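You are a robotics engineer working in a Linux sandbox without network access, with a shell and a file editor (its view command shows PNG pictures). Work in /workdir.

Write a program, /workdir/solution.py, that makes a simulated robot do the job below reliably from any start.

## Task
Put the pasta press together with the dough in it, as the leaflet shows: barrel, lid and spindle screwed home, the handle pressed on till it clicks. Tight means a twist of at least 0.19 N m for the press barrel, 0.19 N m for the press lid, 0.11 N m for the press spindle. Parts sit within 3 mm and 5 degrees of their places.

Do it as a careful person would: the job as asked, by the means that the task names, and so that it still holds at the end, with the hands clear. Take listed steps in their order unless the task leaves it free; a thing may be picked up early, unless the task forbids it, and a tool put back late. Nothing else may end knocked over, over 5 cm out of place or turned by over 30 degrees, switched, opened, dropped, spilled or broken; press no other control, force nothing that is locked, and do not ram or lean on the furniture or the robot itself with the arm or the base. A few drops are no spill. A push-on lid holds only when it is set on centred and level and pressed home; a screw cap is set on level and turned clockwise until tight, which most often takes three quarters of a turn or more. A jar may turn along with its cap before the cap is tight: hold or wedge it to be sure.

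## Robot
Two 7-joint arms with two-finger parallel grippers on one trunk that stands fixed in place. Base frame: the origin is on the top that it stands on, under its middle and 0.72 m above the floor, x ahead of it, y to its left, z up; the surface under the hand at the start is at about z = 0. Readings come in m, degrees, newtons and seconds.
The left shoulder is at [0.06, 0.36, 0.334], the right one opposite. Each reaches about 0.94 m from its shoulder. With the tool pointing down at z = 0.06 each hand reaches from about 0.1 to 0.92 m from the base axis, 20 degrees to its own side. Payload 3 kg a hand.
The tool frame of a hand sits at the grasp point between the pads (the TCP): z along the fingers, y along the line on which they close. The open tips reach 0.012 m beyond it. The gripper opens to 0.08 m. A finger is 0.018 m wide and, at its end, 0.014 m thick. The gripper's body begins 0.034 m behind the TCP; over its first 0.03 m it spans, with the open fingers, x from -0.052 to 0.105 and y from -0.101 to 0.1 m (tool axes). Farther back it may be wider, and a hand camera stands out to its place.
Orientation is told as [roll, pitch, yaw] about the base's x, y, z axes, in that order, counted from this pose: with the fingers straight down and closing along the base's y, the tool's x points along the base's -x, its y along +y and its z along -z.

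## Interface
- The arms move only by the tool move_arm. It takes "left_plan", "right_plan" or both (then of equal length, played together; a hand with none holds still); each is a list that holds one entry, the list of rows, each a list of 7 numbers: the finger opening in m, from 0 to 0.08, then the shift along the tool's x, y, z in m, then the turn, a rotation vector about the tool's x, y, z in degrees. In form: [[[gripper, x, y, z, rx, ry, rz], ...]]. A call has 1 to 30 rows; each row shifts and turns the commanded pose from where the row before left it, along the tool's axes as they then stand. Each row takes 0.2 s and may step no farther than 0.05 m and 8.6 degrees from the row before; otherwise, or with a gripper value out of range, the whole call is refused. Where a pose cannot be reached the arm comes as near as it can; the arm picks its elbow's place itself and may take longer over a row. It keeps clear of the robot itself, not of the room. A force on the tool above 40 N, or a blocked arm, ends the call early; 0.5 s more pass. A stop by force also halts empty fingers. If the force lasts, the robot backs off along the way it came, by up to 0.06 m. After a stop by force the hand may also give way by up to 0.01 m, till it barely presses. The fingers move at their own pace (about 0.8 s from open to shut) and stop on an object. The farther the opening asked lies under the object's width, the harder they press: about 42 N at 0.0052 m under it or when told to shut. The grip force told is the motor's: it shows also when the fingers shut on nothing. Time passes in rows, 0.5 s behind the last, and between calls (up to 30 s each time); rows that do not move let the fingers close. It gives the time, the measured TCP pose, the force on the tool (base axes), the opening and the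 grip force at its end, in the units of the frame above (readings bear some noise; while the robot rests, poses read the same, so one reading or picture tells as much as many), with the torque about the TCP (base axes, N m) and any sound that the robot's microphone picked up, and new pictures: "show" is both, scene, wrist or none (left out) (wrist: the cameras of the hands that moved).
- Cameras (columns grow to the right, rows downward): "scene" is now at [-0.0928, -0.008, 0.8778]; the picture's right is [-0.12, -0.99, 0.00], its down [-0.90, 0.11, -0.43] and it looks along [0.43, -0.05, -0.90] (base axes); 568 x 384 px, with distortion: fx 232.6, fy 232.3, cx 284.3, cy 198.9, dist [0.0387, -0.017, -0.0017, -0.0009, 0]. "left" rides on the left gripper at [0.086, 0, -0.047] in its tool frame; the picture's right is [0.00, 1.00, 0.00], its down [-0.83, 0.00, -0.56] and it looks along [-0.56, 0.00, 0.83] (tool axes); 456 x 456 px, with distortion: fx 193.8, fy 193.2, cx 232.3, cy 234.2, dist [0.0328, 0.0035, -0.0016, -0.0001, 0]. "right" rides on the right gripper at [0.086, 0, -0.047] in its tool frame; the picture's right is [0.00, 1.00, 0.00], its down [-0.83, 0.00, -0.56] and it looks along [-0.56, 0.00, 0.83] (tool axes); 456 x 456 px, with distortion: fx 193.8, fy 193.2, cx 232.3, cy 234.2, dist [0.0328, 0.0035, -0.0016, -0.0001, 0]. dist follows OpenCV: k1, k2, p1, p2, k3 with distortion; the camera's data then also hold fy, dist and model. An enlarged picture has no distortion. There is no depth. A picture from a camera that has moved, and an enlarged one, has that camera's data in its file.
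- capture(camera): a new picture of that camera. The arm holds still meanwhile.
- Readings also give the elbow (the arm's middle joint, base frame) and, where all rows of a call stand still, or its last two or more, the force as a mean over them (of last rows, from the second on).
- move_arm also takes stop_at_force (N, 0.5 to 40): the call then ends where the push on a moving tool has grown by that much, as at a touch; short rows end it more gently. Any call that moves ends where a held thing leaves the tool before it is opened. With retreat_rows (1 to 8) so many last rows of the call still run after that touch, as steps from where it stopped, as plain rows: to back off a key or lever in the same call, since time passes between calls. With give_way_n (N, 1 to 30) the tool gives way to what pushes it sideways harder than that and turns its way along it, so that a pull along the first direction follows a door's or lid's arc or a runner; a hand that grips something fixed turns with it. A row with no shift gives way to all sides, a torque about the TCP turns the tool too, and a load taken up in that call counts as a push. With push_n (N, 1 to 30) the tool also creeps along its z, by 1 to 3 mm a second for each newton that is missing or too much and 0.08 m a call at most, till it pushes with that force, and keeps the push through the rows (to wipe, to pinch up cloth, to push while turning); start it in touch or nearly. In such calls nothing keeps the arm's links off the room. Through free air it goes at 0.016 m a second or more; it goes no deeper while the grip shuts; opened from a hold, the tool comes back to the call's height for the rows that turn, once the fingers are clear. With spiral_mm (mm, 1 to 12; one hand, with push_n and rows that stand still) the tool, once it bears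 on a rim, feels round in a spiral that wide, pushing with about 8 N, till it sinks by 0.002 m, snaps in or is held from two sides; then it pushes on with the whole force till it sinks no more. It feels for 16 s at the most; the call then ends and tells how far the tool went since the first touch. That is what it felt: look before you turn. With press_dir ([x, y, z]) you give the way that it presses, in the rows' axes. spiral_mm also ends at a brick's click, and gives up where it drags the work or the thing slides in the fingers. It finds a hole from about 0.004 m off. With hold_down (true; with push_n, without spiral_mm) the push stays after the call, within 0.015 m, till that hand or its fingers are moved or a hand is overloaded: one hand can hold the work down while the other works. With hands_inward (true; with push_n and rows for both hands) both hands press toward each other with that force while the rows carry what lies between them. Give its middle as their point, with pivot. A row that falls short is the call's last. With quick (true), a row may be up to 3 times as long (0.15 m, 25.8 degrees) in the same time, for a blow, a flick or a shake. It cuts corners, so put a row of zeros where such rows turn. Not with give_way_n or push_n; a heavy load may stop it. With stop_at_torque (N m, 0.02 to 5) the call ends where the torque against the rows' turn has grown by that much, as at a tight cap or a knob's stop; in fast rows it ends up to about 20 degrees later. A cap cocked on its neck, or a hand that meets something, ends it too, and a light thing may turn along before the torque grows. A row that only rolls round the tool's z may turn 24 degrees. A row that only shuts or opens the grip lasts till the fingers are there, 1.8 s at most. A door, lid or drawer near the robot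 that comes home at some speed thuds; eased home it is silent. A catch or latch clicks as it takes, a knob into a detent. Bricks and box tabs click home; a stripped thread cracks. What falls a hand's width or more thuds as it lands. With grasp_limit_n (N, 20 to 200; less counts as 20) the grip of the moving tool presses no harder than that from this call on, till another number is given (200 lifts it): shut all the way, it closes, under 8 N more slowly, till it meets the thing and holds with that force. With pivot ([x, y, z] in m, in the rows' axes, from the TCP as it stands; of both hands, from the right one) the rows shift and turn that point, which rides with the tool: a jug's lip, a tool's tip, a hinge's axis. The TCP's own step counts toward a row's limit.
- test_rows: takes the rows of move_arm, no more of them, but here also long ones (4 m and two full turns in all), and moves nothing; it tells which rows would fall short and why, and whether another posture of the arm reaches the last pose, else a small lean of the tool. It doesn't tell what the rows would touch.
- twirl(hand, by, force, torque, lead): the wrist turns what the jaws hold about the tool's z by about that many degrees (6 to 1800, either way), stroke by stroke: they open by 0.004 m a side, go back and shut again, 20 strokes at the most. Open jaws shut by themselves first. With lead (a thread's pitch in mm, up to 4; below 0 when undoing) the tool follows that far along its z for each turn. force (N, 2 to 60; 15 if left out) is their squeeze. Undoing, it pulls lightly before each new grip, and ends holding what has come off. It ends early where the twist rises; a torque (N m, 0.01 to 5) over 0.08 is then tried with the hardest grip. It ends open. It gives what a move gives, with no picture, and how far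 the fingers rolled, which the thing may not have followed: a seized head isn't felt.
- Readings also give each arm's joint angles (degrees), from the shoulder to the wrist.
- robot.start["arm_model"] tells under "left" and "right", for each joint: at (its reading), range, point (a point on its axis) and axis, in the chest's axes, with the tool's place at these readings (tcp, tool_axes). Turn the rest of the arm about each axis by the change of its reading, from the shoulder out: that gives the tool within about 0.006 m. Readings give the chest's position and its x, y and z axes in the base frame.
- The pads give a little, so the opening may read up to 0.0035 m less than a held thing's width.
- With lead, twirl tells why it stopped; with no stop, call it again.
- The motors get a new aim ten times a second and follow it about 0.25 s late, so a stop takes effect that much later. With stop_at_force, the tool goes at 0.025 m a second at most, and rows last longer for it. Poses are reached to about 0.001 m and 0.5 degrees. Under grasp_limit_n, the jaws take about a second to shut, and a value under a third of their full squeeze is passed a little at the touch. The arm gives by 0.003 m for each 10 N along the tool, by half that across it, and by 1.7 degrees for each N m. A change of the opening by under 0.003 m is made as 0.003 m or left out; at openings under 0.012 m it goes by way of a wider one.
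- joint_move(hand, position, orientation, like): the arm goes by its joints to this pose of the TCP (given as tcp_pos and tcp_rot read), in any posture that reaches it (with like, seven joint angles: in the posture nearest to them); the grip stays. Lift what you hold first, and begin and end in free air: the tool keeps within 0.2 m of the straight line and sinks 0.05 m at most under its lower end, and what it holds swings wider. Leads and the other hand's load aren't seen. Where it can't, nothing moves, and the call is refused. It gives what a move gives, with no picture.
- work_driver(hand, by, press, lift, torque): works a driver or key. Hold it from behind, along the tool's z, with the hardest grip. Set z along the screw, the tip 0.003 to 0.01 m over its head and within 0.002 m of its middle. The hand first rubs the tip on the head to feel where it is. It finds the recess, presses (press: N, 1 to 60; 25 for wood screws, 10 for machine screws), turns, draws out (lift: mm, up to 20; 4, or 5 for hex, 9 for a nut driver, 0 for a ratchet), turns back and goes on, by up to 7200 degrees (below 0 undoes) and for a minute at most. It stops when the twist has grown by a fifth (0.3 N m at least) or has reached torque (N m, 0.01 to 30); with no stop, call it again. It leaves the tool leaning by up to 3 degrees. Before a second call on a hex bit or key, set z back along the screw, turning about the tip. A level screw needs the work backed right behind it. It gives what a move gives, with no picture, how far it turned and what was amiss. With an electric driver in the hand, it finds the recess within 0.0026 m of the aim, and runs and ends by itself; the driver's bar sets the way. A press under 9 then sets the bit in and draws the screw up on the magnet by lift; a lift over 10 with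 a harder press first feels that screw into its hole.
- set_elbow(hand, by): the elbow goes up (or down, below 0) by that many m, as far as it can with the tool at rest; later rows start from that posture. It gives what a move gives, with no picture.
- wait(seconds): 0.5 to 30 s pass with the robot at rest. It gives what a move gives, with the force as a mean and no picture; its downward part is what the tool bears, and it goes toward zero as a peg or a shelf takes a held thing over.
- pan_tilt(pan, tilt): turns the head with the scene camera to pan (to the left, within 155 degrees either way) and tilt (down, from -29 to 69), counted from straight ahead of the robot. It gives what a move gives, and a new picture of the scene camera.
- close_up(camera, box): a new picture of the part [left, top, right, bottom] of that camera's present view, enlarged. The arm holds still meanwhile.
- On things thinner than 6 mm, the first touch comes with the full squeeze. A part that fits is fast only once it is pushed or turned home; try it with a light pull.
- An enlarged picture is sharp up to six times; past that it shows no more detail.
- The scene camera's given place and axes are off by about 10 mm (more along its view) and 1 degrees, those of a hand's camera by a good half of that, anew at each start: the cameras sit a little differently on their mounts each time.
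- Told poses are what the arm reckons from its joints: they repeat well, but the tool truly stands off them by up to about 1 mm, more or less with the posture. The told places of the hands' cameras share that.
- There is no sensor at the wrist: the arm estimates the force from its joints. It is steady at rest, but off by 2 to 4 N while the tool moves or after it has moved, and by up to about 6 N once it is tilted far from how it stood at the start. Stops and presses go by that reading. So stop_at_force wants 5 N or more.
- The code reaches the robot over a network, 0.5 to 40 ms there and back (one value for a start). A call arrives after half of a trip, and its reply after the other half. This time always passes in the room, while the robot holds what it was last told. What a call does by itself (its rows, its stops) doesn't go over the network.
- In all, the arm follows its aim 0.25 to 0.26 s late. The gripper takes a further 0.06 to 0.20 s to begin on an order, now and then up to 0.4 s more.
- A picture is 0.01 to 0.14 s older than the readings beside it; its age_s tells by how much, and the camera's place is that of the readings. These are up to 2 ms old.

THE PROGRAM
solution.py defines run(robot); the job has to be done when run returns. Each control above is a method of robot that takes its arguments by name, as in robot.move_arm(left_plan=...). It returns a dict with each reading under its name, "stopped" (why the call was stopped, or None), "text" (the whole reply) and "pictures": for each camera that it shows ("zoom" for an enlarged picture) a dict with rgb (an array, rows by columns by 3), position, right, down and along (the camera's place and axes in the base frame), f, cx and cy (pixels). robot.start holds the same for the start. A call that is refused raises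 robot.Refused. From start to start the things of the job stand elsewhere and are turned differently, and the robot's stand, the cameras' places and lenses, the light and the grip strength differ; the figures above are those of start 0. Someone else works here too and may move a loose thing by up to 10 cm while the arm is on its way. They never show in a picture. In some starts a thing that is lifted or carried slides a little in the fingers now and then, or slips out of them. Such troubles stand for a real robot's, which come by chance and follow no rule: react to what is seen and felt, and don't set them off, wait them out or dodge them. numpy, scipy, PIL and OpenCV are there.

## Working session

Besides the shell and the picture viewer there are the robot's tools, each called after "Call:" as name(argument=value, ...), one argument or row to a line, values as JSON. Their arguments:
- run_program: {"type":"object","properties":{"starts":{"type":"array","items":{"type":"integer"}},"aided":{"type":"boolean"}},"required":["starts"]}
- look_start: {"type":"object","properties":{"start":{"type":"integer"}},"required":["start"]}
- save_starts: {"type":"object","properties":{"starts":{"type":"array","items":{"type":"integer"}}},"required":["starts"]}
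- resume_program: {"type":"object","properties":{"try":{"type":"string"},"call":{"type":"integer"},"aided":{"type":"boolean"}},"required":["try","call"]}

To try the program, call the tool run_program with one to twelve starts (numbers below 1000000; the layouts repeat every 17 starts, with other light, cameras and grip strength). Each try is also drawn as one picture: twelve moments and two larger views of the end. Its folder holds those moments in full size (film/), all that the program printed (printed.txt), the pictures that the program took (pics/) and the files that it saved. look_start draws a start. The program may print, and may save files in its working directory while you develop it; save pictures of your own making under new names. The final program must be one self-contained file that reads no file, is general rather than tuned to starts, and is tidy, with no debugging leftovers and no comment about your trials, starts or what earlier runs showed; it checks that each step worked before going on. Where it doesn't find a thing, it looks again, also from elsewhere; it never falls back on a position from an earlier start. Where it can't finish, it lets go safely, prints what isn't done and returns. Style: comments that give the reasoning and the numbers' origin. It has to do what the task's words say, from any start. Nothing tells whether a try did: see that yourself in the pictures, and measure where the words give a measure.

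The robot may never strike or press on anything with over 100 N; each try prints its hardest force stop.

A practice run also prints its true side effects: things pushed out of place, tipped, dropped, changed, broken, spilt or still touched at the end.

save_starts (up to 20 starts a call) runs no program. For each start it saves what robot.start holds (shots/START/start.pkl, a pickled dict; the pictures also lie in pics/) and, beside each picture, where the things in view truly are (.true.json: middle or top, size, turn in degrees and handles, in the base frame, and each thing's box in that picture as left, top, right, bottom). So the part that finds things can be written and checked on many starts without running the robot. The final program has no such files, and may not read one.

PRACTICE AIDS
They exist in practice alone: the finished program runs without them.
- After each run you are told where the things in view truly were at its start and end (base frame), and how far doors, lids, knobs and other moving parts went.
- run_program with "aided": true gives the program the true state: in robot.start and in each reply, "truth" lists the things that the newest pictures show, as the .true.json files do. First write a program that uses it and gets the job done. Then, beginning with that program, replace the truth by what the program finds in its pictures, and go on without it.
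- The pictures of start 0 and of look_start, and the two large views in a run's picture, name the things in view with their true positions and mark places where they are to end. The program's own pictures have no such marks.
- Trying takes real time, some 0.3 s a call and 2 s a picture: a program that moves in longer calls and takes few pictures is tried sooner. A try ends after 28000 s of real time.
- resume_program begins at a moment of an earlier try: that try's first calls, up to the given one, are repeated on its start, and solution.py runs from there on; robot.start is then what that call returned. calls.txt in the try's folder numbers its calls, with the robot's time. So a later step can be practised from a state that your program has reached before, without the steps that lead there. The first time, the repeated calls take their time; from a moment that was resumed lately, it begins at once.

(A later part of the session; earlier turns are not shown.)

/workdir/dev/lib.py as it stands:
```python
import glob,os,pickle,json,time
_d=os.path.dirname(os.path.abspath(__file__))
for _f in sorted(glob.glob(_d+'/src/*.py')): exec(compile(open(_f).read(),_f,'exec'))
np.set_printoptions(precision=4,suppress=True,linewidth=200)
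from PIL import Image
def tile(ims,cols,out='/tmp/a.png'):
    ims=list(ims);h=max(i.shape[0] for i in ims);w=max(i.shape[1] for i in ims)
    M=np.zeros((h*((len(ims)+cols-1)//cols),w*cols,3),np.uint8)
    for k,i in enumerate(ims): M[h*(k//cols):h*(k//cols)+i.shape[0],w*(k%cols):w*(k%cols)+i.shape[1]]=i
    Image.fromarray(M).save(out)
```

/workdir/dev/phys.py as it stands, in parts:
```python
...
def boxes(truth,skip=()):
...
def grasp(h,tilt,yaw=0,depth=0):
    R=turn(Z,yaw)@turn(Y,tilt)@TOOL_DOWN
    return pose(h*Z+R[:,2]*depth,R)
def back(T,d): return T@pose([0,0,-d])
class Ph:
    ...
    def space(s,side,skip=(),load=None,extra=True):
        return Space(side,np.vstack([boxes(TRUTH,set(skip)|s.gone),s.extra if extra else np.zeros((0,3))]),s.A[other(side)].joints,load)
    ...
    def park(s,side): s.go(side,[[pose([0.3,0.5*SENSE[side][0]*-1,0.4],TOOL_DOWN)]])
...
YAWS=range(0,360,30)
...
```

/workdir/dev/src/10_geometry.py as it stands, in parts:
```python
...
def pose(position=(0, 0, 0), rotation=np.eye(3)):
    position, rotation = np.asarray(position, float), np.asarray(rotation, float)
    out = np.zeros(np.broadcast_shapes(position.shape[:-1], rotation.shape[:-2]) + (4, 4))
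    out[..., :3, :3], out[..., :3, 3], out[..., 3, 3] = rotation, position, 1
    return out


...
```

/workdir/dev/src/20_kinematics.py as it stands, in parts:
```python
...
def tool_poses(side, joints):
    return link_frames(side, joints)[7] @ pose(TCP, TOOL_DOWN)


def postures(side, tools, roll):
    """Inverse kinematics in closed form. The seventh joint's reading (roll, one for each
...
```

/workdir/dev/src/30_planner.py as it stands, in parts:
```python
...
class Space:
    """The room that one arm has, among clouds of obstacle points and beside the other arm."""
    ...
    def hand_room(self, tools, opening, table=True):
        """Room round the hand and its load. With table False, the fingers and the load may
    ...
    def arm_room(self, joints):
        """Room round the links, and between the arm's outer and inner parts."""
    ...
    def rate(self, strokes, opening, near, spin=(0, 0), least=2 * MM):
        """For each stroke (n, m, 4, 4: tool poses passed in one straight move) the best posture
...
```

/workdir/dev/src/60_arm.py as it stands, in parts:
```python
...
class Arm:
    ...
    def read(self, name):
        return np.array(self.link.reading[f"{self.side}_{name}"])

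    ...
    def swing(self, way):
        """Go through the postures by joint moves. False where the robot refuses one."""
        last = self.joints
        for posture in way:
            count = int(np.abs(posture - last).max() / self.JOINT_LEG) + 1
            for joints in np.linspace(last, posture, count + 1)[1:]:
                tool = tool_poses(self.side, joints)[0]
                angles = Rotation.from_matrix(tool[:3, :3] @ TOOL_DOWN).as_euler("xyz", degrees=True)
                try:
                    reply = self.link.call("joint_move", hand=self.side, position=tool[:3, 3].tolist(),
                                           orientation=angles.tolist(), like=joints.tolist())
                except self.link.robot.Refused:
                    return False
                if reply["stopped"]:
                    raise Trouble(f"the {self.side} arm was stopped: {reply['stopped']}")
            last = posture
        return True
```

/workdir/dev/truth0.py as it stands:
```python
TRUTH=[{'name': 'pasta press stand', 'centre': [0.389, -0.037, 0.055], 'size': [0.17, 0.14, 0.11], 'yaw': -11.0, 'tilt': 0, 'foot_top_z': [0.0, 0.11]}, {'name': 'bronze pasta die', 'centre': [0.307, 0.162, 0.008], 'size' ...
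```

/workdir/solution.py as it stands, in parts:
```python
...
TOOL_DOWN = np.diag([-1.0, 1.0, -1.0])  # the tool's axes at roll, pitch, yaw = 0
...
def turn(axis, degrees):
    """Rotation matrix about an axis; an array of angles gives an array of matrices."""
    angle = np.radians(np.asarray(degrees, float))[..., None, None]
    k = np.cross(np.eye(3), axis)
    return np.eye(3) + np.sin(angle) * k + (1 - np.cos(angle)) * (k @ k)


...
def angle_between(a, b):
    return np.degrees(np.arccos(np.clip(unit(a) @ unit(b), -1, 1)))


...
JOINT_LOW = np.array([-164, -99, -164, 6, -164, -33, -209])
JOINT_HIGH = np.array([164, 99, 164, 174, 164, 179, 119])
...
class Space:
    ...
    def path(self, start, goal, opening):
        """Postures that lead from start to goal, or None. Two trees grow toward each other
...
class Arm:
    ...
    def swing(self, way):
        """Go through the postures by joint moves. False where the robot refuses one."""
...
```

Call:
run_program(
  starts=[0],
  aided=true,
)

```text
start 0: the program crashed; ended at 18 s after 25 calls; force stops 0; side effects: pp die is still touched; picture: runs/007_start0/film.png
truly, at the start (base frame, m): pasta press stand middle [0.389, -0.037, 0.055], turned -11.0 degrees; bronze pasta die middle [0.307, 0.162, 0.008], turned 10.0 degrees; pasta dough middle [0.444, 0.216, 0.025], turned -94.0 degrees; press piston middle [0.247, 0.04, 0.013], turned 76.0 degrees; press barrel middle [0.184, 0.125, 0.026], turned 20.0 degrees; press lid middle [0.218, -0.228, 0.017], turned 100.0 degrees; press spindle middle [0.505, -0.192, 0.011], turned 117.0 degrees; press handle middle [0.179, -0.098, 0.01], turned 156.0 degrees; pasta press leaflet middle [0.643, 0.084, 0.118], turned -92.0 degrees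; dough board middle [0.42, 0.16, 0.005], turned -86.0 degrees; drying rod middle [0.345, 0.269, 0.017], turned -90.0 degrees; drying rod middle [0.35, 0.309, 0.017], turned -90.0 degrees; spindle holder middle [0.36, -0.18, 0.018], turned -90.0 degrees; drying rod middle [0.348, 0.349, 0.017], turned -90.0 degrees; drying rod middle [0.355, 0.389, 0.017], turned -90.0 degrees; rod rest middle [0.35, 0.388, 0.01], turned -90.0 degrees
truly, at the end (base frame, m): pasta press stand middle [0.389, -0.037, 0.055], turned -11.0 degrees; bronze pasta die middle [0.472, 0.083, 0.157], turned -49.0 degrees; pasta dough middle [0.444, 0.216, 0.025], turned -94.0 degrees; press piston middle [0.247, 0.04, 0.013], turned 76.0 degrees; press barrel middle [0.184, 0.125, 0.026], turned 20.0 degrees; press lid middle [0.218, -0.228, 0.017], turned 100.0 degrees; press spindle middle [0.505, -0.192, 0.011], turned 117.0 degrees; press handle middle [0.179, -0.098, 0.01], turned 156.0 degrees; dough board middle [0.42, 0.16, 0.005], turned -86.0 degrees; pasta press leaflet middle [0.643, 0.084, 0.118], turned -92.0 degrees; drying rod middle [0.345, 0.269, 0.017], turned -90.0 degrees; drying rod middle [0.35, 0.309, 0.017], turned -90.0 degrees; spindle holder middle [0.36, -0.18, 0.018], turned -90.0 degrees; drying rod middle [0.348, 0.349, 0.017], turned -90.0 degrees; rack handle middle [0.209, -0.45, 0.045], turned 0.0 degrees; drying rod middle [0.355, 0.389, 0.017], turned -90.0 degrees
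go right 0 -0.09 [-28. -53.  -1. 153.  -1.  80. -29.]
go left 6 -1.01 [ 10.  19.  35. 140. 154. -26.  67.]
gripped        t13.8 p[0.3072 0.1615 0.0198] rot[0.1, 0.0, -179.9] F[-0.7  2.8 -1.4] T[-0.26 -0.11 -0.01] w0.0368 g41.7 q7 80.1 stop None
lifted         t15.7 p[0.3066 0.162  0.1472] rot[0.0, 0.3, 180.0] F[-0.6  2.1 -2.5] T[-0.15 -0.16 -0.16] w0.0368 g42.3 q7 55.7 stop None
Traceback (most recent call last):
  File "solution.py", line 801, in run
    st=s.go('left',[[shifted(g,0.05*Z),g] for g in goals],['pasta press stand'],0.04)
  File "solution.py", line 771, in go
    raise Exception('no way')
Exception: no way
```

```bash
cd /workdir; cut -c1-260 runs/007_start0/calls.txt
```

```text
1 2.1 s joint_move
2 3.4 s move_arm
3 5.3 s joint_move
4 7.2 s joint_move
5 9.1 s joint_move
6 10.2 s move_arm
7 10.9 s move_arm
8 12.7 s move_arm
9 13.8 s move_arm
10 15.7 s move_arm
11 15.7 s capture
12 15.7 s close_up
13 18.0 s joint_move
```

```bash
cd /workdir/dev; cat > t4.py <<'E'
from lib import *
exec(open('truth0.py').read());exec(open('phys.py').read())
sp=Space('left',boxes(TRUTH,['bronze pasta die']),np.array([-28,-53,-1,153,-1,80,-29.]))
c=np.array([0.307,0.162,0])
gs=[pose(c)@grasp(0.02,0,y) for y in YAWS]
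st=np.array([[back(g,0.07),back(g,0.03),g] for g in gs])
m,q=sp.rate(st,0.06,np.array([9.6, -20.7, 9.5, 136.9, 3.8, 63.5, 17.0]))
for y,a,b,g in zip(YAWS,m,q,gs): print(y,a,b.round(),sp.hand_room(g[None],0.06,False))
E
./py t4.py
```

```text
0 -1.430657119246704 [  10.   19.   35.  140.  154.  -26. -113.] [0.0141]
30 -1.4853793644743194 [ 10.  19.  35. 140. 154. -26. -83.] [0.0132]
60 -1.02392957685653 [ 10.  19.  35. 140. 154. -26. -53.] [0.0245]
90 -2.1455498984866317 [ 10.  19.  35. 140. 154. -26. -23.] [0.0061]
120 -2.1603500542963383 [ 10.  19.  35. 140. 154. -26.   7.] [0.0059]
150 -1.0857208087005858 [ 10.  19.  35. 140. 154. -26.  37.] [0.0198]
180 -1.0131866704807508 [ 10.  19.  35. 140. 154. -26.  67.] [0.0332]
210 -1.0281866704807503 [ 10.  19.  35. 140. 154. -26.  97.] [0.033]
240 -1.0620349589471993 [  67.   19.  -35.  140. -154.  -26.   70.] [0.0245]
270 -2.2136552805773015 [  67.   19.  -35.  140. -154.  -26.  100.] [0.0061]
300 -2.2503500542963373 [  10.   19.   35.  140.  154.  -26. -173.] [0.0059]
330 -1.1557208087005866 [  10.   19.   35.  140.  154.  -26. -143.] [0.0198]
```

```bash
cd /workdir/dev; cat >> t4.py <<'E'
rolls=np.arange(-200,115,6.)
for k in (0,2):
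  J=postures('left',np.tile(st[0][k],(len(rolls),1,1)),rolls).reshape(-1,7);J=J[~np.isnan(J[:,0])]
  print(np.c_[J.round(),sp.arm_room(J)*1000])
E
./py t4.py | tail -n +13
```

```text
[[  87.       27.      -60.      144.     -131.      -31.     -194.       28.    ]
 [ -93.      -27.      120.      144.     -131.      -31.     -194.       28.    ]
 [  83.       24.      -54.      143.     -137.      -29.     -188.       28.    ]
 [ -97.      -24.      126.      143.     -137.      -29.     -188.       28.    ]
 [  78.       22.      -48.      142.     -143.      -28.     -182.       28.    ]
 [-102.      -22.      132.      142.     -143.      -28.     -182.       28.    ]
 [  73.       21.      -42.      141.     -149.      -27.     -176.       28.    ]
 [-107.      -21.      138.      141.     -149.      -27.     -176.       28.    ]
 [  67.       19.      -35.      140.     -154.      -26.     -170.       28.    ]
 [-113.      -19.      145.      140.     -154.      -26.     -170.       28.    ]
 [  62.       18.      -28.      140.     -160.      -25.     -164.       28.    ]
 [-118.      -18.      152.      140.     -160.      -25.     -164.       28.    ]
 [  19.       18.       24.      139.      163.      -25.     -122.       28.    ]
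 [-161.      -18.     -156.      139.      163.      -25.     -122.       28.    ]
 [  13.       19.       31.      140.      157.      -26.     -116.       28.    ]
 [   8.       20.       38.      141.      152.      -26.     -110.       28.    ]
 [   2.       21.       45.      141.      146.      -27.     -104.       28.    ]
 [  -3.       23.       51.      142.      140.      -28.      -98.       28.    ]
 [  -7.       25.       57.      143.      135.      -30.      -92.       28.    ]
 [ -12.       28.       62.      145.      129.      -32.      -86.       28.    ]
 [ 149.       89.      -82.      163.       97.       86.      -14.      -12.9455]
 [ -31.      -89.       98.      163.       97.       86.      -14.      -12.9455]
 [ 145.       54.      -85.      163.       83.       54.      -14.       -9.6524]
 [ -35.      -54.       95.      163.       83.       54.      -14.       -9.6524]
 [ 143.       31.      -86.      164.       69.       33.       -8.       28.    ]
 [ -37.      -31.       94.      164.       69.       33.       -8.       28.    ]
 [ 143.       21.      -88.      166.       59.       25.       -2.       28.    ]
 [ -37.      -21.       92.      166.       59.       25.       -2.       28.    ]
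 [ 144.       16.      -91.      167.       50.       20.        4.       28.    ]
 [ -36.      -16.       89.      167.       50.       20.        4.       28.    ]
 [ 147.       11.      -96.      168.       42.       17.       10.       28.    ]
 [ -33.      -11.       84.      168.       42.       17.       10.       28.    ]
 [ 151.        8.     -103.      169.       33.       15.       16.       28.    ]
 [ -29.       -8.       77.      169.       33.       15.       16.       28.    ]
 [ 159.        6.     -113.      170.       24.       14.       22.       28.    ]
 [ -21.       -6.       67.      170.       24.       14.       22.       28.    ]
 [  -7.       -5.       51.      170.       16.       13.       28.       28.    ]
 [  15.       -3.       26.      171.        7.       13.       34.       28.    ]
 [  46.       -3.       -7.      171.       -2.       12.       40.       28.    ]
 [-107.        4.      142.      170.      -11.       13.       46.       28.    ]
 [  73.       -4.      -38.      170.      -11.       13.       46.       28.    ]
 [ -89.        5.      122.      170.      -19.       13.       52.       28.    ]
 [  91.       -5.      -58.      170.      -19.       13.       52.       28.    ]
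 [ -78.        7.      108.      169.      -28.       14.       58.       28.    ]
 [ 102.       -7.      -72.      169.      -28.       14.       58.       28.    ]
 [ -72.       10.      100.      169.      -37.       16.       64.       27.5677]
 [ 108.      -10.      -80.      169.      -37.       16.       64.       27.7547]
 [ -68.       13.       94.      168.      -46.       18.       70.       15.0844]
 [ 112.      -13.      -86.      168.      -46.       18.       70.       15.7018]
 [ -66.       18.       90.      167.      -54.       22.       76.        6.5134]
 [ 114.      -18.      -90.      167.      -54.       22.       76.        7.1971]
 [ -65.       25.       87.      165.      -63.       28.       82.        1.5125]
 [ 115.      -25.      -93.      165.      -63.       28.       82.        1.8989]
 [ -66.       37.       85.      164.      -74.       39.       88.       -0.0564]
 [ 114.      -37.      -95.      164.      -74.       39.       88.       -0.7325]]
[[  59.       29.      -31.      143.     -127.      -19.     -200.       28.    ]
 [-121.      -29.      149.      143.     -127.      -19.     -200.       28.    ]
 [  56.       29.      -28.      142.     -133.      -18.     -194.       28.    ]
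 [-124.      -29.      152.      142.     -133.      -18.     -194.       28.    ]
 [  54.       29.      -24.      141.     -138.      -17.     -188.       28.    ]
 [-126.      -29.      156.      141.     -138.      -17.     -188.       28.    ]
 [  52.       28.      -21.      140.     -144.      -17.     -182.       28.    ]
 [-128.      -28.      159.      140.     -144.      -17.     -182.       28.    ]
 [  49.       28.      -18.      139.     -149.      -16.     -176.       28.    ]
 [-131.      -28.      162.      139.     -149.      -16.     -176.       28.    ]
 [  47.       28.      -15.      138.     -155.      -16.     -170.       28.    ]
 [  46.       28.      -12.      137.     -160.      -16.     -164.       28.    ]
 [  33.       28.       10.      137.      163.      -16.     -122.       28.    ]
 [  31.       28.       13.      138.      158.      -16.     -116.       28.    ]
 [  29.       28.       16.      138.      152.      -16.     -110.       28.    ]
 [  27.       28.       19.      139.      147.      -17.     -104.       28.    ]
 [-153.      -28.     -161.      139.      147.      -17.     -104.       28.    ]
 [  25.       28.       22.      140.      142.      -17.      -98.       28.    ]
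 [-155.      -28.     -158.      140.      142.      -17.      -98.       28.    ]
 [  22.       29.       26.      141.      136.      -17.      -92.       28.    ]
 [-158.      -29.     -154.      141.      136.      -17.      -92.       28.    ]
 [  20.       29.       29.      142.      130.      -18.      -86.       28.    ]
 [-160.      -29.     -151.      142.      130.      -18.      -86.       28.    ]
 [  17.       30.       33.      143.      125.      -19.      -80.       28.    ]
 [-163.      -30.     -147.      143.      125.      -19.      -80.       28.    ]
 [  13.       31.       37.      145.      119.      -21.      -74.       28.    ]
 [   8.       32.       42.      146.      112.      -23.      -68.       28.    ]
 [   2.       35.       49.      148.      105.      -27.      -62.       28.    ]
 [ 137.       65.      -68.      158.      101.       59.      -20.      -45.1945]
 [ -43.      -65.      112.      158.      101.       59.      -20.      -45.1945]
 [  89.       22.      -32.      158.       79.       12.      -20.       28.    ]
 [ -91.      -22.      148.      158.       79.       12.      -20.       28.    ]
 [ 147.       90.      -68.      160.      110.       83.      -14.      -12.9186]
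 [ -33.      -90.      112.      160.      110.       83.      -14.      -12.9186]
 [  69.       19.      -15.      160.       70.        5.      -14.       28.    ]
 [  59.       18.       -6.      161.       61.        2.       -8.       28.    ]
 [  52.       17.       -0.      163.       54.        0.       -2.       28.    ]
 [  48.       17.        2.      164.       46.       -1.        4.       28.    ]
 [  45.       17.        4.      165.       38.       -2.       10.       28.    ]
 [  42.       17.        4.      166.       30.       -2.       16.       28.    ]
 [  41.       16.        4.      166.       22.       -3.       22.       28.    ]
 [  40.       16.        3.      167.       14.       -3.       28.       28.    ]
 [  39.       16.        1.      167.        6.       -3.       34.       28.    ]
 [  39.       16.       -0.      167.       -2.       -3.       40.       28.    ]
 [  38.       16.       -2.      167.      -10.       -3.       46.       28.    ]
 [  37.       16.       -3.      166.      -18.       -3.       52.       28.    ]
 [  36.       16.       -4.      166.      -26.       -3.       58.       28.    ]
 [  34.       17.       -4.      165.      -34.       -2.       64.       28.    ]
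 [  32.       17.       -3.      164.      -42.       -1.       70.       28.    ]
 [  28.       17.       -1.      163.      -49.       -1.       76.       28.    ]
 [  23.       18.        2.      162.      -57.        1.       82.       28.    ]
 [  15.       18.        9.      161.      -65.        3.       88.       28.    ]
 [ -66.       81.       69.      159.     -107.       74.       94.       28.    ]
 [ 114.      -81.     -111.      159.     -107.       74.       94.       27.1527]
 [   1.       20.       21.      159.      -73.        7.       94.       28.    ]
 [ -49.       47.       63.      158.      -95.       41.      100.       28.    ]
 [ 131.      -47.     -117.      158.      -95.       41.      100.       28.    ]
 [ -28.       29.       47.      158.      -85.       21.      100.       28.    ]
 [ 152.      -29.     -133.      158.      -85.       21.      100.       28.    ]]
```

```bash
cd /workdir/dev; sed -i 's/                except self.link.robot.Refused:/                except self.link.robot.Refused as e:\n                    print("REFUSED",self.joints.round(),joints.round(),e)/' src/60_arm.py; cat src/*.py truth0.py phys.py e1.py > ../solution.py
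```

```text
(no output)
```

Call:
run_program(
  starts=[0],
  aided=true,
)

```text
start 0: the program crashed; ended at 20 s after 28 calls; force stops 0; side effects: pp die is still touched; picture: runs/008_start0/film.png
truly, at the start (base frame, m): pasta press stand middle [0.389, -0.037, 0.055], turned -11.0 degrees; bronze pasta die middle [0.307, 0.162, 0.008], turned 10.0 degrees; pasta dough middle [0.444, 0.216, 0.025], turned -94.0 degrees; press piston middle [0.247, 0.04, 0.013], turned 76.0 degrees; press barrel middle [0.184, 0.125, 0.026], turned 20.0 degrees; press lid middle [0.218, -0.228, 0.017], turned 100.0 degrees; press spindle middle [0.505, -0.192, 0.011], turned 117.0 degrees; press handle middle [0.179, -0.098, 0.01], turned 156.0 degrees; pasta press leaflet middle [0.643, 0.084, 0.118], turned -92.0 degrees; dough board middle [0.42, 0.16, 0.005], turned -86.0 degrees; drying rod middle [0.345, 0.269, 0.017], turned -90.0 degrees; drying rod middle [0.35, 0.309, 0.017], turned -90.0 degrees; spindle holder middle [0.36, -0.18, 0.018], turned -90.0 degrees; drying rod middle [0.348, 0.349, 0.017], turned -90.0 degrees; drying rod middle [0.355, 0.389, 0.017], turned -90.0 degrees; rod rest middle [0.35, 0.388, 0.01], turned -90.0 degrees
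truly, at the end (base frame, m): pasta press stand middle [0.389, -0.037, 0.055], turned -11.0 degrees; bronze pasta die middle [0.473, 0.083, 0.153], turned -48.0 degrees; pasta dough middle [0.444, 0.216, 0.025], turned -94.0 degrees; press piston middle [0.247, 0.04, 0.013], turned 76.0 degrees; press barrel middle [0.184, 0.125, 0.026], turned 20.0 degrees; press lid middle [0.218, -0.228, 0.017], turned 100.0 degrees; press spindle middle [0.505, -0.192, 0.011], turned 117.0 degrees; press handle middle [0.179, -0.098, 0.01], turned 156.0 degrees; dough board middle [0.42, 0.16, 0.005], turned -86.0 degrees; pasta press leaflet middle [0.643, 0.084, 0.118], turned -92.0 degrees; drying rod middle [0.345, 0.269, 0.017], turned -90.0 degrees; drying rod middle [0.35, 0.309, 0.017], turned -90.0 degrees; spindle holder middle [0.36, -0.18, 0.018], turned -90.0 degrees; drying rod middle [0.348, 0.349, 0.017], turned -90.0 degrees; rack handle middle [0.209, -0.45, 0.045], turned 0.0 degrees; drying rod middle [0.355, 0.389, 0.017], turned -90.0 degrees
go right 0 -0.09 [-28. -53.  -1. 153.  -1.  80. -29.]
go left 6 -1.01 [ 10.  19.  35. 140. 154. -26.  67.]
gripped        t15.4 p[0.3069 0.1622 0.0197] rot[-0.2, 0.0, -179.9] F[-1.4  0.7 -1.3] T[-0.02 -0.18 -0.05] w0.0368 g41.9 q7 81.4 stop None
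lifted         t17.4 p[0.3062 0.1624 0.1473] rot[0.5, 0.2, 180.0] F[ 0.8  1.6 -2.6] T[-0.12  0.06 -0.04] w0.0368 g41.3 q7 55.4 stop None
REFUSED [ 12.  10.  34. 138. 109.  -9.  54.] [ 26.  10.  22. 136.  53.  14.  53.] it found no way there; nothing moved
REFUSED [ 12.  10.  34. 138. 109.  -9.  54.] [ 26.  10.  22. 136.  53.  14.  68.] it found no way there; nothing moved
REFUSED [ 12.  10.  34. 138. 109.  -9.  54.] [ 26.  10.  22. 136.  53.  14.  38.] it found no way there; nothing moved
REFUSED [ 12.  10.  34. 138. 109.  -9.  54.] [ 26.  10.  22. 136.  53.  14.  23.] it found no way there; nothing moved
REFUSED [ 12.  10.  34. 138. 109.  -9.  54.] [ 26.  10.  22. 136.  53.  14.   8.] it found no way there; nothing moved
REFUSED [ 12.  10.  34. 138. 109.  -9.  54.] [ 21.  10.  26. 137.  72.   6.  14.] it found no way there; nothing moved
REFUSED [ 12.  10.  34. 138. 109.  -9.  54.] [ 21.  10.  26. 137.  72.   6.   4.] it found no way there; nothing moved
REFUSED [ 12.  10.  34. 138. 109.  -9.  54.] [ 19.  10.  28. 137.  81.   3.   9.] it found no way there; nothing moved
REFUSED [ 12.  10.  34. 138. 109.  -9.  54.] [ 19.  10.  28. 137.  81.   3.   1.] it found no way there; nothing moved
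REFUSED [ 12.  10.  34. 138. 109.  -9.  54.] [ 17.  10.  29. 137.  87.   0.   6.] it found no way there; nothing moved
REFUSED [ 12.  10.  34. 138. 109.  -9.  54.] [ 49.  11.  -1. 136.  60.  14.  79.] it found no way there; nothing moved
REFUSED [ 12.  10.  34. 138. 109.  -9.  54.] [  2.  18.  45. 134.  73.  11.   4.] it found no way there; nothing moved
Traceback (most recent call last):
  File "solution.py", line 802, in run
    st=s.go('left',[[shifted(g,0.05*Z),g] for g in goals],['pasta press stand'],0.04)
  File "solution.py", line 772, in go
    raise Exception('no way')
Exception: no way
```

```bash
cd /workdir/dev; cat > t5.py <<'E'
from lib import *
a=np.array([12,10,34,138,109,-9,54.])
for b in ([26,10,22,136,53,14,53],[17,10,29,137,87,0,6],[49,11,-1,136,60,14,79]):
    T=tool_poses('left',np.linspace(a,b,6));print(np.c_[T[:,:3,3],T[:,:3,2]])
E
./py t5.py; cat ../runs/008_start0/calls.txt | tail -5; ls ../runs/008_start0 ../runs/008_start0/film; grep -n -B1 -A1 refused ../runs/006_start0/printed.txt | head -40
```

```text
[[ 0.4671  0.0835  0.1705  0.3998 -0.3158 -0.8605]
 [ 0.4786  0.0545  0.179   0.3797 -0.3936 -0.8372]
 [ 0.4818  0.0252  0.1861  0.3324 -0.4563 -0.8254]
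 [ 0.4777 -0.0021  0.1909  0.2651 -0.4964 -0.8266]
 [ 0.4675 -0.0256  0.1929  0.1865 -0.5083 -0.8408]
 [ 0.4529 -0.0435  0.1919  0.1064 -0.4885 -0.8661]]
[[ 0.4671  0.0835  0.1705  0.3998 -0.3158 -0.8605]
 [ 0.4737  0.0732  0.1742  0.397  -0.3467 -0.8498]
 [ 0.479   0.0627  0.1778  0.3897 -0.3761 -0.8406]
 [ 0.4831  0.0521  0.1812  0.3781 -0.4036 -0.8332]
 [ 0.486   0.0416  0.1843  0.3626 -0.4286 -0.8275]
 [ 0.4877  0.0311  0.1872  0.3436 -0.4508 -0.8238]]
[[ 0.4671  0.0835  0.1705  0.3998 -0.3158 -0.8605]
 [ 0.4765  0.0574  0.1736  0.3786 -0.381  -0.8435]
 [ 0.4792  0.0311  0.1759  0.335  -0.4332 -0.8367]
 [ 0.4757  0.0064  0.177   0.2745 -0.4661 -0.8411]
 [ 0.4671 -0.0151  0.1766  0.2043 -0.4746 -0.8562]
 [ 0.4546 -0.0321  0.1748  0.1321 -0.4556 -0.8803]]
12 15.4 s move_arm
13 17.4 s move_arm
14 17.4 s capture
15 17.4 s close_up
16 19.6 s joint_move
../runs/008_start0:
calls.txt
film
film.png
pics
printed.txt
solution.py
zdie_held.pkl
zdie_held.png

../runs/008_start0/film:
00_0s.png
01_0s.png
02_6s.png
03_6s.png
04_6s.png
05_12s.png
06_12s.png
07_17s.png
08_17s.png
09_17s.png
10_20s.png
11_20s.png
1-dev [ 81. -32. -43. 154. -37.  50.  72.] [ 76.9 -29.9 -39.3 154.2 -34.3  48.8  69.5] None
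2:refused [110. -47. -91. 163. -76.  49.  88.] it found no way there; nothing moved
3:refused [  8. -87.  88. 165.  85.  62.  52.] it found no way there; nothing moved
4:refused [  8. -89.  88. 165.  84.  63.  49.] it found no way there; nothing moved
5-dev [ -5. -41.  60. 162.  55.  51. -43.] [ -6.6 -43.3  61.7 161.6  57.5  52.9 -44.2] None
--
26-dev [  93.  -65.  -48.  170. -106.   66.   10.] [  89.2  -61.2  -45.1  170.  -104.6   61.4   11.6] None
27:refused [107. -79. -66. 171. -95.  80.  61.] it found no way there; nothing moved
28-dev [ 89. -28. -39. 155. -48.  66. -82.] [ 86.  -27.  -36.6 155.5 -46.5  64.6 -83.5] None
--
83-dev [138. -22. -61. 129. -27.  57. 110.] [132.3 -19.3 -56.2 129.8 -23.   55.5 107. ] None
84:refused [123. -67. -76. 169. -72.  70. 112.] it found no way there; nothing moved
85-dev [116. -23. -42. 139.  16.  36.  56.] [112.5 -21.8 -38.6 138.6  18.9  37.   54. ] None
--
92-dev [ -36.  -53.   69.  167.   74.   91. -161.] [ -33.6  -47.8   66.6  167.8   72.1   85.9 -159.8] None
93:refused [129. -90. -82. 169. -82.  91. -62.] it found no way there; nothing moved
94-dev [  72.   -9.  -24.  154.  -47.   38. -143.] [  69.2   -9.4  -21.4  154.2  -46.6   37.4 -143.6] None
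```

```bash
cd /workdir/dev; cat > e2.py <<'E'
def run(robot):
    s=Ph(robot);L=s.A['left']
    print(L.joints)
    for d in ([0,0,0,0,0,0,5],[5,0,0,0,0,0,0],[0,-5,0,0,0,0,0],[0,0,0,0,5,0,0],[0,0,0,0,0,-3,0],[0,0,0,0,-5,0,0],[0,0,0,0,0,5,0],[0,0,0,0,0,10,0],[0,0,0,0,-40,0,0]):
        print(d,L.swing([L.joints+d]),L.joints)
    print(s.link.reading['text'])
    print(robot.test_rows(left_plan=[[[0,0,0,-0.05,0,0,0]]])['text'])
E
cat src/*.py truth0.py phys.py e2.py > ../solution.py
```

```text
(no output)
```

Call:
resume_program(
  try="008_start0",
  call=16,
  aided=true,
)

```text
start 0: the program crashed; ended at 27 s after 8 calls; force stops 0; side effects: none; picture: runs/009_start0/film.png
truly, at the start (base frame, m): pasta press stand middle [0.389, -0.037, 0.055], turned -11.0 degrees; bronze pasta die middle [0.307, 0.162, 0.008], turned 10.0 degrees; pasta dough middle [0.444, 0.216, 0.025], turned -94.0 degrees; press piston middle [0.247, 0.04, 0.013], turned 76.0 degrees; press barrel middle [0.184, 0.125, 0.026], turned 20.0 degrees; press lid middle [0.218, -0.228, 0.017], turned 100.0 degrees; press spindle middle [0.505, -0.192, 0.011], turned 117.0 degrees; press handle middle [0.179, -0.098, 0.01], turned 156.0 degrees; pasta press leaflet middle [0.643, 0.084, 0.118], turned -92.0 degrees; dough board middle [0.42, 0.16, 0.005], turned -86.0 degrees; drying rod middle [0.345, 0.269, 0.017], turned -90.0 degrees; drying rod middle [0.35, 0.309, 0.017], turned -90.0 degrees; spindle holder middle [0.36, -0.18, 0.018], turned -90.0 degrees; drying rod middle [0.348, 0.349, 0.017], turned -90.0 degrees; drying rod middle [0.355, 0.389, 0.017], turned -90.0 degrees; rod rest middle [0.35, 0.388, 0.01], turned -90.0 degrees
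truly, at the end (base frame, m): pasta press stand middle [0.389, -0.037, 0.055], turned -11.0 degrees; bronze pasta die middle [0.43, -0.19, 0.011], turned -118.0 degrees; pasta dough middle [0.444, 0.216, 0.025], turned -94.0 degrees; press piston middle [0.247, 0.04, 0.013], turned 76.0 degrees; press barrel middle [0.184, 0.125, 0.026], turned 20.0 degrees; press lid middle [0.218, -0.228, 0.017], turned 100.0 degrees; press spindle middle [0.505, -0.192, 0.011], turned 117.0 degrees; press handle middle [0.179, -0.098, 0.01], turned 156.0 degrees; dough board middle [0.42, 0.16, 0.005], turned -86.0 degrees; pasta press leaflet middle [0.649, 0.085, 0.118], turned -90.0 degrees; spindle holder middle [0.36, -0.18, 0.018], turned -90.0 degrees; drying rod middle [0.345, 0.269, 0.017], turned -90.0 degrees; rack handle middle [0.209, -0.45, 0.045], turned 0.0 degrees; drying rod middle [0.35, 0.309, 0.017], turned -90.0 degrees; notched rail middle [0.322, -0.39, 0.036], turned -90.0 degrees; notched rail middle [0.267, -0.39, 0.036], turned -90.0 degrees
[ 11.5  10.3  34.1 138.1 109.   -9.1  54.3]
[0, 0, 0, 0, 0, 0, 5] True [  8.8  10.8  36.7 137.6 110.1  -9.7  57.6]
[5, 0, 0, 0, 0, 0, 0] True [ 13.   11.   37.5 137.5 110.   -9.8  57.4]
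[0, -5, 0, 0, 0, 0, 0] True [ 11.4   6.1  39.2 137.5 110.  -10.1  57.5]
[0, 0, 0, 0, 5, 0, 0] True [ 11.7   6.   39.1 138.1 112.6  -9.9  59.9]
[0, 0, 0, 0, 0, -3, 0] True [ 10.8   6.   40.2 138.5 111.  -13.1  61.6]
[0, 0, 0, 0, -5, 0, 0] True [ 11.2   6.   39.6 138.1 107.6 -12.8  60. ]
[0, 0, 0, 0, 0, 5, 0] True [ 10.4   6.1  40.5 138.1 107.5  -8.2  60.1]
Traceback (most recent call last):
  File "solution.py", line 799, in run
    print(d,L.swing([L.joints+d]),L.joints)
            ~~~~~~~^^^^^^^^^^^^^^
  File "solution.py", line 735, in swing
    raise Trouble(f"the {self.side} arm was stopped: {reply['stopped']}")
<run_path>.Trouble: the left arm was stopped: stopped (left hand): the held thing left the tool; the commanded pose is now the measured one
```

```bash
cd /workdir; cat runs/009_start0/calls.txt | tail -12; python3 - <<'E'
import pickle
s=pickle.load(open('shots/0/start.pkl','rb'))
for k,v in s['arm_model']['left'].items(): print(k,v)
E
```

```text
13 17.4 s move_arm
14 17.4 s capture
15 17.4 s close_up
16 19.6 s joint_move
17 20.4 s joint_move
18 21.3 s joint_move
19 22.2 s joint_move
20 23.0 s joint_move
21 23.8 s joint_move
22 24.6 s joint_move
23 25.5 s joint_move
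24 26.6 s joint_move
at [9.61, -20.74, 9.51, 136.95, 3.82, 63.46, 16.99]
range [[-164.0, 164.0], [-99.0, 99.0], [-164.0, 164.0], [6.0, 174.0], [-164.0, 164.0], [-33.0, 179.0], [-209.0, 119.0]]
point [[0.06, 0.36, 0.0], [0.06, 0.36, 0.0], [-0.0503, 0.3787, 0.2956], [0.0224, 0.3525, 0.3244], [0.3851, 0.2371, 0.2272], [0.3851, 0.2371, 0.2272], [0.4695, 0.2114, 0.1204]]
axis [[0.0, 0.0, -1.0], [0.167, 0.986, 0.0], [0.3491, -0.0591, -0.9352], [0.3171, 0.9466, 0.0585], [-0.8571, 0.2596, 0.445], [0.2893, 0.9572, -0.0012], [-0.0016, 0.0017, 1.0]]
slides [False, False, False, False, False, False, False]
tcp [0.4696, 0.2113, 0.0204]
tool_axes [[-1.0, -0.0031, -0.0015], [-0.0031, 1.0, -0.0017], [0.0016, -0.0017, -1.0]]
```

View /workdir/runs/009_start0/film.png

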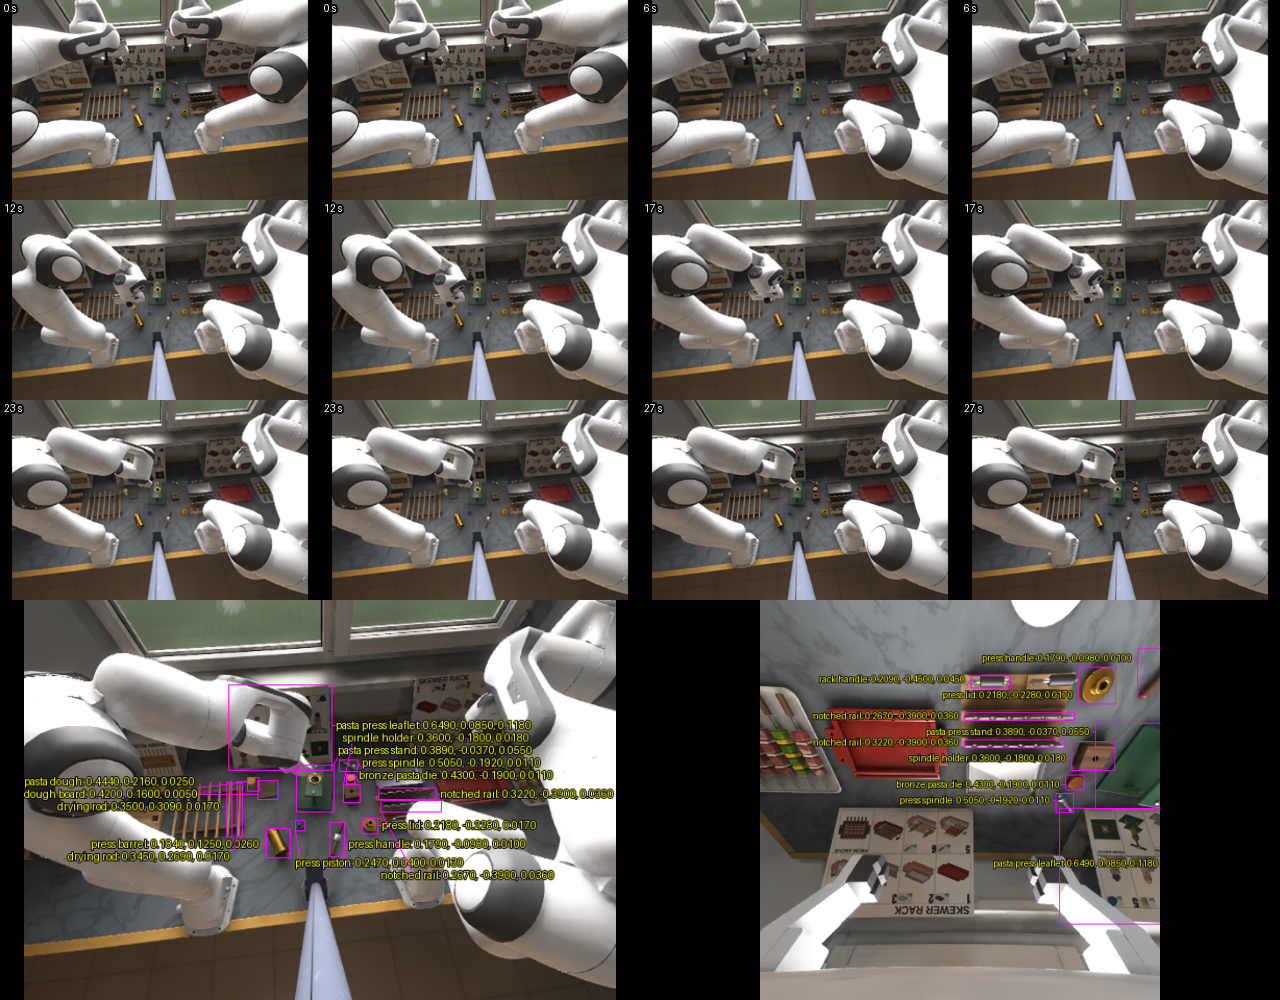

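```bash
cd /workdir/dev; cat > e3.py <<'E'
def run(robot):
    s=Ph(robot);L=s.A['left'];s.park('right');log=[]
    L.JOINT_LEG=200
    def mv(q):
        a=L.joints;t=s.link.reading['t']
        try: ok=L.swing([np.array(q,float)])
        except Trouble as e: ok=str(e)
        log.append((a,np.array(q),ok,L.joints,s.link.reading['t']-t));return ok
    for q in ([10,-7,18,138,54,34,34],[10,6,26,139,104,4,50],[12,10,34,138,109,-9,54],[26,10,22,136,53,14,53],[12,10,34,138,109,-9,54],[17,10,29,137,87,0,6],[10,-20,10,137,4,63,17]):
        print(q,mv(q),L.joints)
    rng=np.random.default_rng(1);sp=s.space('left');n=0
    while n<150:
        T=pose(rng.uniform([0.05,-0.2,0.08],[0.5,0.3,0.3]),turn(Z,rng.uniform(0,360))@turn(Y,rng.uniform(0,60))@turn(Z,rng.uniform(0,360))@TOOL_DOWN)
        m,q=sp.rate(T[None,None],0.08,rng.uniform(JOINT_LOW,JOINT_HIGH),least=0.02)
        if not np.isfinite(m[0]): continue
        way=sp.path(L.joints,q[0],0.08)
        if way is None: continue
        for w in way:
            n+=1
            if mv(w) is not True:
                a=L.joints
                if not all(mv(x) is True for x in np.linspace(a,w,int(np.abs(w-a).max()/30)+2)[1:]): break
    pickle.dump(log,open('log.pkl','wb'))
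E
cat src/*.py truth0.py phys.py e3.py > ../solution.py
```

```text
(no output)
```

Call:
run_program(
  starts=[0],
  aided=true,
)

```text
start 0: the program ran to its end; ended at 516 s after 172 calls; force stops 0; side effects: none; picture: runs/010_start0/film.png
truly, at the start (base frame, m): pasta press stand middle [0.389, -0.037, 0.055], turned -11.0 degrees; bronze pasta die middle [0.307, 0.162, 0.008], turned 10.0 degrees; pasta dough middle [0.444, 0.216, 0.025], turned -94.0 degrees; press piston middle [0.247, 0.04, 0.013], turned 76.0 degrees; press barrel middle [0.184, 0.125, 0.026], turned 20.0 degrees; press lid middle [0.218, -0.228, 0.017], turned 100.0 degrees; press spindle middle [0.505, -0.192, 0.011], turned 117.0 degrees; press handle middle [0.179, -0.098, 0.01], turned 156.0 degrees; pasta press leaflet middle [0.643, 0.084, 0.118], turned -92.0 degrees; dough board middle [0.42, 0.16, 0.005], turned -86.0 degrees; drying rod middle [0.345, 0.269, 0.017], turned -90.0 degrees; drying rod middle [0.35, 0.309, 0.017], turned -90.0 degrees; spindle holder middle [0.36, -0.18, 0.018], turned -90.0 degrees; drying rod middle [0.348, 0.349, 0.017], turned -90.0 degrees; drying rod middle [0.355, 0.389, 0.017], turned -90.0 degrees; rod rest middle [0.35, 0.388, 0.01], turned -90.0 degrees
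truly, at the end (base frame, m): pasta press stand middle [0.389, -0.037, 0.055], turned -11.0 degrees; bronze pasta die middle [0.307, 0.162, 0.008], turned 10.0 degrees; pasta dough middle [0.444, 0.216, 0.025], turned -94.0 degrees; press piston middle [0.247, 0.04, 0.013], turned 76.0 degrees; press barrel middle [0.184, 0.125, 0.026], turned 20.0 degrees; press lid middle [0.218, -0.228, 0.017], turned 100.0 degrees; press spindle middle [0.505, -0.192, 0.011], turned 117.0 degrees; press handle middle [0.179, -0.098, 0.01], turned 156.0 degrees; drying rod middle [0.345, 0.269, 0.017], turned -90.0 degrees; drying rod middle [0.35, 0.309, 0.017], turned -90.0 degrees; drying rod middle [0.348, 0.349, 0.017], turned -90.0 degrees; dough board middle [0.42, 0.16, 0.005], turned -86.0 degrees; drying rod middle [0.355, 0.389, 0.017], turned -90.0 degrees; rod rest middle [0.35, 0.388, 0.01], turned -90.0 degrees; drying rod middle [0.351, 0.429, 0.017], turned -90.0 degrees; drying rod middle [0.346, 0.469, 0.017], turned -90.0 degrees
go right 0 -0.09 [-28. -53.  -1. 153.  -1.  80. -29.]
[10, -7, 18, 138, 54, 34, 34] True [ 12.4  -6.9  15.6 138.   53.7  33.9  34.1]
[10, 6, 26, 139, 104, 4, 50] True [ 16.9   5.6  19.1 139.2 103.6   4.6  50.9]
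[12, 10, 34, 138, 109, -9, 54] True [ 15.3   9.3  30.8 138.9 106.6  -8.2  57.2]
[26, 10, 22, 136, 53, 14, 53] True [ 23.3  10.2  24.7 136.1  51.3  13.7  54.4]
[12, 10, 34, 138, 109, -9, 54] True [ 11.4   9.8  34.7 138.6 107.   -9.   56.5]
[17, 10, 29, 137, 87, 0, 6] True [ 17.1  10.   29.  137.   86.6  -0.2   6.4]
[10, -20, 10, 137, 4, 63, 17] True [  9.6 -20.   10.4 137.1   4.1  62.9  16.9]
```

```bash
cd /workdir/dev; cat > t6.py <<'E'
from lib import *
log=pickle.load(open('../runs/010_start0/log.pkl','rb'))
print(sum(l[2] is True for l in log),len(log))
d=np.array([np.abs(l[1]-l[3]).max() for l in log]);print(np.percentile(d,[50,90,99,100]))
for l in log:
    if l[2] is not True or np.abs(l[1]-l[3]).max()>10: print(l[0].round(),l[1].round(),l[2],l[3].round())
A=np.array([[np.abs(l[1]-l[0]).max(),l[4]] for l in log]);print(A[np.argsort(A[:,0])][::6].T)
E
./py t6.py
cat > e2.py <<'E'
def run(robot):
    s=Ph(robot);L=s.A['left'];L.JOINT_LEG=200
    print(L.joints,L.opening,L.force)
    q0=L.joints
    for q in ([26,10,22,136,53,14,53],[17,10,29,137,87,0,6],[12,10,34,138,109,-9,6],[26,0,22,136,53,14,53],[26,-10,22,136,53,14,53],[12,-10,34,138,109,-9,54]):
        ok=L.swing([np.array(q,float)]);print(q,ok,L.joints,L.tool[:3,3],L.opening,L.force)
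        if ok: print(L.swing([q0]))
E
cat src/*.py truth0.py phys.py e2.py > ../solution.py
```

```text
157 157
[ 1.5487  4.7347 12.4932 17.6643]
[ 107.    8.  -34.  157. -149.  -18.  -15.] [ 108.   -1.  -60.  155. -156.   -2.  -18.] True [  99.   -1.  -49.  155. -161.   -2.  -10.]
[  99.   -1.  -49.  155. -161.   -2.  -10.] [ 35.  -2. -14. 160. -35.  20.   7.] True [ 53.  -2. -32. 160. -36.  20.   8.]
[ 64.  10. -11. 143.  50.  63.  10.] [   4.    3.   16.  120.   -3.   92. -182.] True [  16.    3.    3.  120.   -3.   92. -182.]
[  37.   -3.    1.  164.  144.    6. -147.] [  55.    3.   -7.  149.   94.   24. -116.] True [  42.    3.    6.  149.   94.   23. -116.]
[ 62. -20.  -5. 150.  10.  60.  88.] [  -1.   -3.    5.  135.   25.   75. -107.] True [  11.   -4.   -7.  135.   25.   74. -106.]
[ -56.  -37.   92.  150.  -52.   12. -176.] [  30.   -1.    1.  148. -139.   26.  -23.] True [  19.   -1.   12.  148. -139.   25.  -23.]
[[  9.9155  19.857   23.9358  27.1124  34.4     47.4736  49.3307  50.2     52.1     53.6     57.7     70.9162  81.2     85.0289  95.9732 105.1    111.6    123.1    129.3821 137.     147.7
  157.9527 171.3    191.8    213.2    247.3    301.4   ]
 [  1.1      1.3      1.5      1.6      1.6      2.       2.       1.8      1.8      2.       2.       3.3      2.6      3.1      3.5      3.2      3.4      3.6      3.7      3.9      4.1
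    4.5      4.8      5.2      6.4      7.2      8.5   ]]
```

Call:
resume_program(
  try="008_start0",
  call=16,
  aided=true,
)

```text
start 0: the program ran to its end; ended at 26 s after 8 calls; force stops 0; side effects: pp die is still touched; picture: runs/011_start0/film.png
truly, at the start (base frame, m): pasta press stand middle [0.389, -0.037, 0.055], turned -11.0 degrees; bronze pasta die middle [0.307, 0.162, 0.008], turned 10.0 degrees; pasta dough middle [0.444, 0.216, 0.025], turned -94.0 degrees; press piston middle [0.247, 0.04, 0.013], turned 76.0 degrees; press barrel middle [0.184, 0.125, 0.026], turned 20.0 degrees; press lid middle [0.218, -0.228, 0.017], turned 100.0 degrees; press spindle middle [0.505, -0.192, 0.011], turned 117.0 degrees; press handle middle [0.179, -0.098, 0.01], turned 156.0 degrees; pasta press leaflet middle [0.643, 0.084, 0.118], turned -92.0 degrees; dough board middle [0.42, 0.16, 0.005], turned -86.0 degrees; drying rod middle [0.345, 0.269, 0.017], turned -90.0 degrees; drying rod middle [0.35, 0.309, 0.017], turned -90.0 degrees; spindle holder middle [0.36, -0.18, 0.018], turned -90.0 degrees; drying rod middle [0.348, 0.349, 0.017], turned -90.0 degrees; drying rod middle [0.355, 0.389, 0.017], turned -90.0 degrees; rod rest middle [0.35, 0.388, 0.01], turned -90.0 degrees
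truly, at the end (base frame, m): pasta press stand middle [0.389, -0.037, 0.055], turned -11.0 degrees; bronze pasta die middle [0.471, 0.083, 0.157], turned -49.0 degrees; pasta dough middle [0.444, 0.216, 0.025], turned -94.0 degrees; press piston middle [0.247, 0.04, 0.013], turned 76.0 degrees; press barrel middle [0.184, 0.125, 0.026], turned 20.0 degrees; press lid middle [0.218, -0.228, 0.017], turned 100.0 degrees; press spindle middle [0.505, -0.192, 0.011], turned 117.0 degrees; press handle middle [0.179, -0.098, 0.01], turned 156.0 degrees; dough board middle [0.42, 0.16, 0.005], turned -86.0 degrees; pasta press leaflet middle [0.643, 0.084, 0.118], turned -92.0 degrees; drying rod middle [0.345, 0.269, 0.017], turned -90.0 degrees; drying rod middle [0.35, 0.309, 0.017], turned -90.0 degrees; spindle holder middle [0.36, -0.18, 0.018], turned -90.0 degrees; drying rod middle [0.348, 0.349, 0.017], turned -90.0 degrees; rack handle middle [0.209, -0.45, 0.045], turned 0.0 degrees; drying rod middle [0.355, 0.389, 0.017], turned -90.0 degrees
[ 10.3  10.7  35.1 137.5 110.9  -9.4  52.3] 0.0368 [-0.4  0.  -3.6]
REFUSED [ 10.  11.  35. 138. 111.  -9.  52.] [ 26.  10.  22. 136.  53.  14.  53.] it found no way there; nothing moved
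[26, 10, 22, 136, 53, 14, 53] False [ 10.3  10.7  35.1 137.5 110.9  -9.4  52.3] [0.468  0.0879 0.1672] 0.0368 [-0.4  0.  -3.6]
REFUSED [ 10.  11.  35. 138. 111.  -9.  52.] [ 17.  10.  29. 137.  87.   0.   6.] it found no way there; nothing moved
[17, 10, 29, 137, 87, 0, 6] False [ 10.3  10.7  35.1 137.5 110.9  -9.4  52.3] [0.468  0.0879 0.1672] 0.0368 [-0.4  0.  -3.6]
[12, 10, 34, 138, 109, -9, 6] True [ 12.7   9.7  33.6 138.8 105.7  -9.   10. ] [0.4674 0.0837 0.1709] 0.0368 [ 0.4  0.4 -4.2]
True
REFUSED [ 10.  11.  35. 137. 114.  -9.  49.] [ 26.   0.  22. 136.  53.  14.  53.] it found no way there; nothing moved
[26, 0, 22, 136, 53, 14, 53] False [ 10.3  10.9  34.9 136.9 113.6  -9.4  49.1] [0.4677 0.0876 0.1669] 0.0368 [-0.3  0.1 -2.9]
REFUSED [ 10.  11.  35. 137. 114.  -9.  49.] [ 26. -10.  22. 136.  53.  14.  53.] it found no way there; nothing moved
[26, -10, 22, 136, 53, 14, 53] False [ 10.3  10.9  34.9 136.9 113.6  -9.4  49.1] [0.4677 0.0876 0.1669] 0.0368 [-0.3  0.1 -2.9]
[12, -10, 34, 138, 109, -9, 54] True [ 13.8  -9.8  32.3 137.8 109.3  -9.2  53.6] [0.4947 0.0774 0.3365] 0.0368 [-0.6  0.6 -5.5]
True
```

```bash
cd /workdir/dev; cat > e2.py <<'E'
def run(robot):
    s=Ph(robot);L=s.A['left'];L.JOINT_LEG=200
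    print(L.joints,L.opening,L.force)
    q0=L.joints
    for d in ([0,-15,0,0,0,0,0],[0,0,0,0,-15,0,0],[0,0,0,0,-15,0,0],[0,0,0,0,-15,0,0],[0,0,0,0,-15,0,0],[0,0,0,0,0,6,0],[0,0,0,0,0,6,0],[0,0,0,0,0,6,0],[0,0,0,0,60,-20,0],[0,0,0,0,-60,20,0],[0,0,0,0,-60,40,0]):
        try: ok=L.swing([L.joints+d])
        except Trouble as e: ok=e
        print(d,ok,L.joints,L.tool[:3,3].round(3),angle_between(L.tool[:3,2],-Z).round(),L.opening,L.force,s.link.reading['t'])
E
cat src/*.py truth0.py phys.py e2.py > ../solution.py
```

```text
(no output)
```

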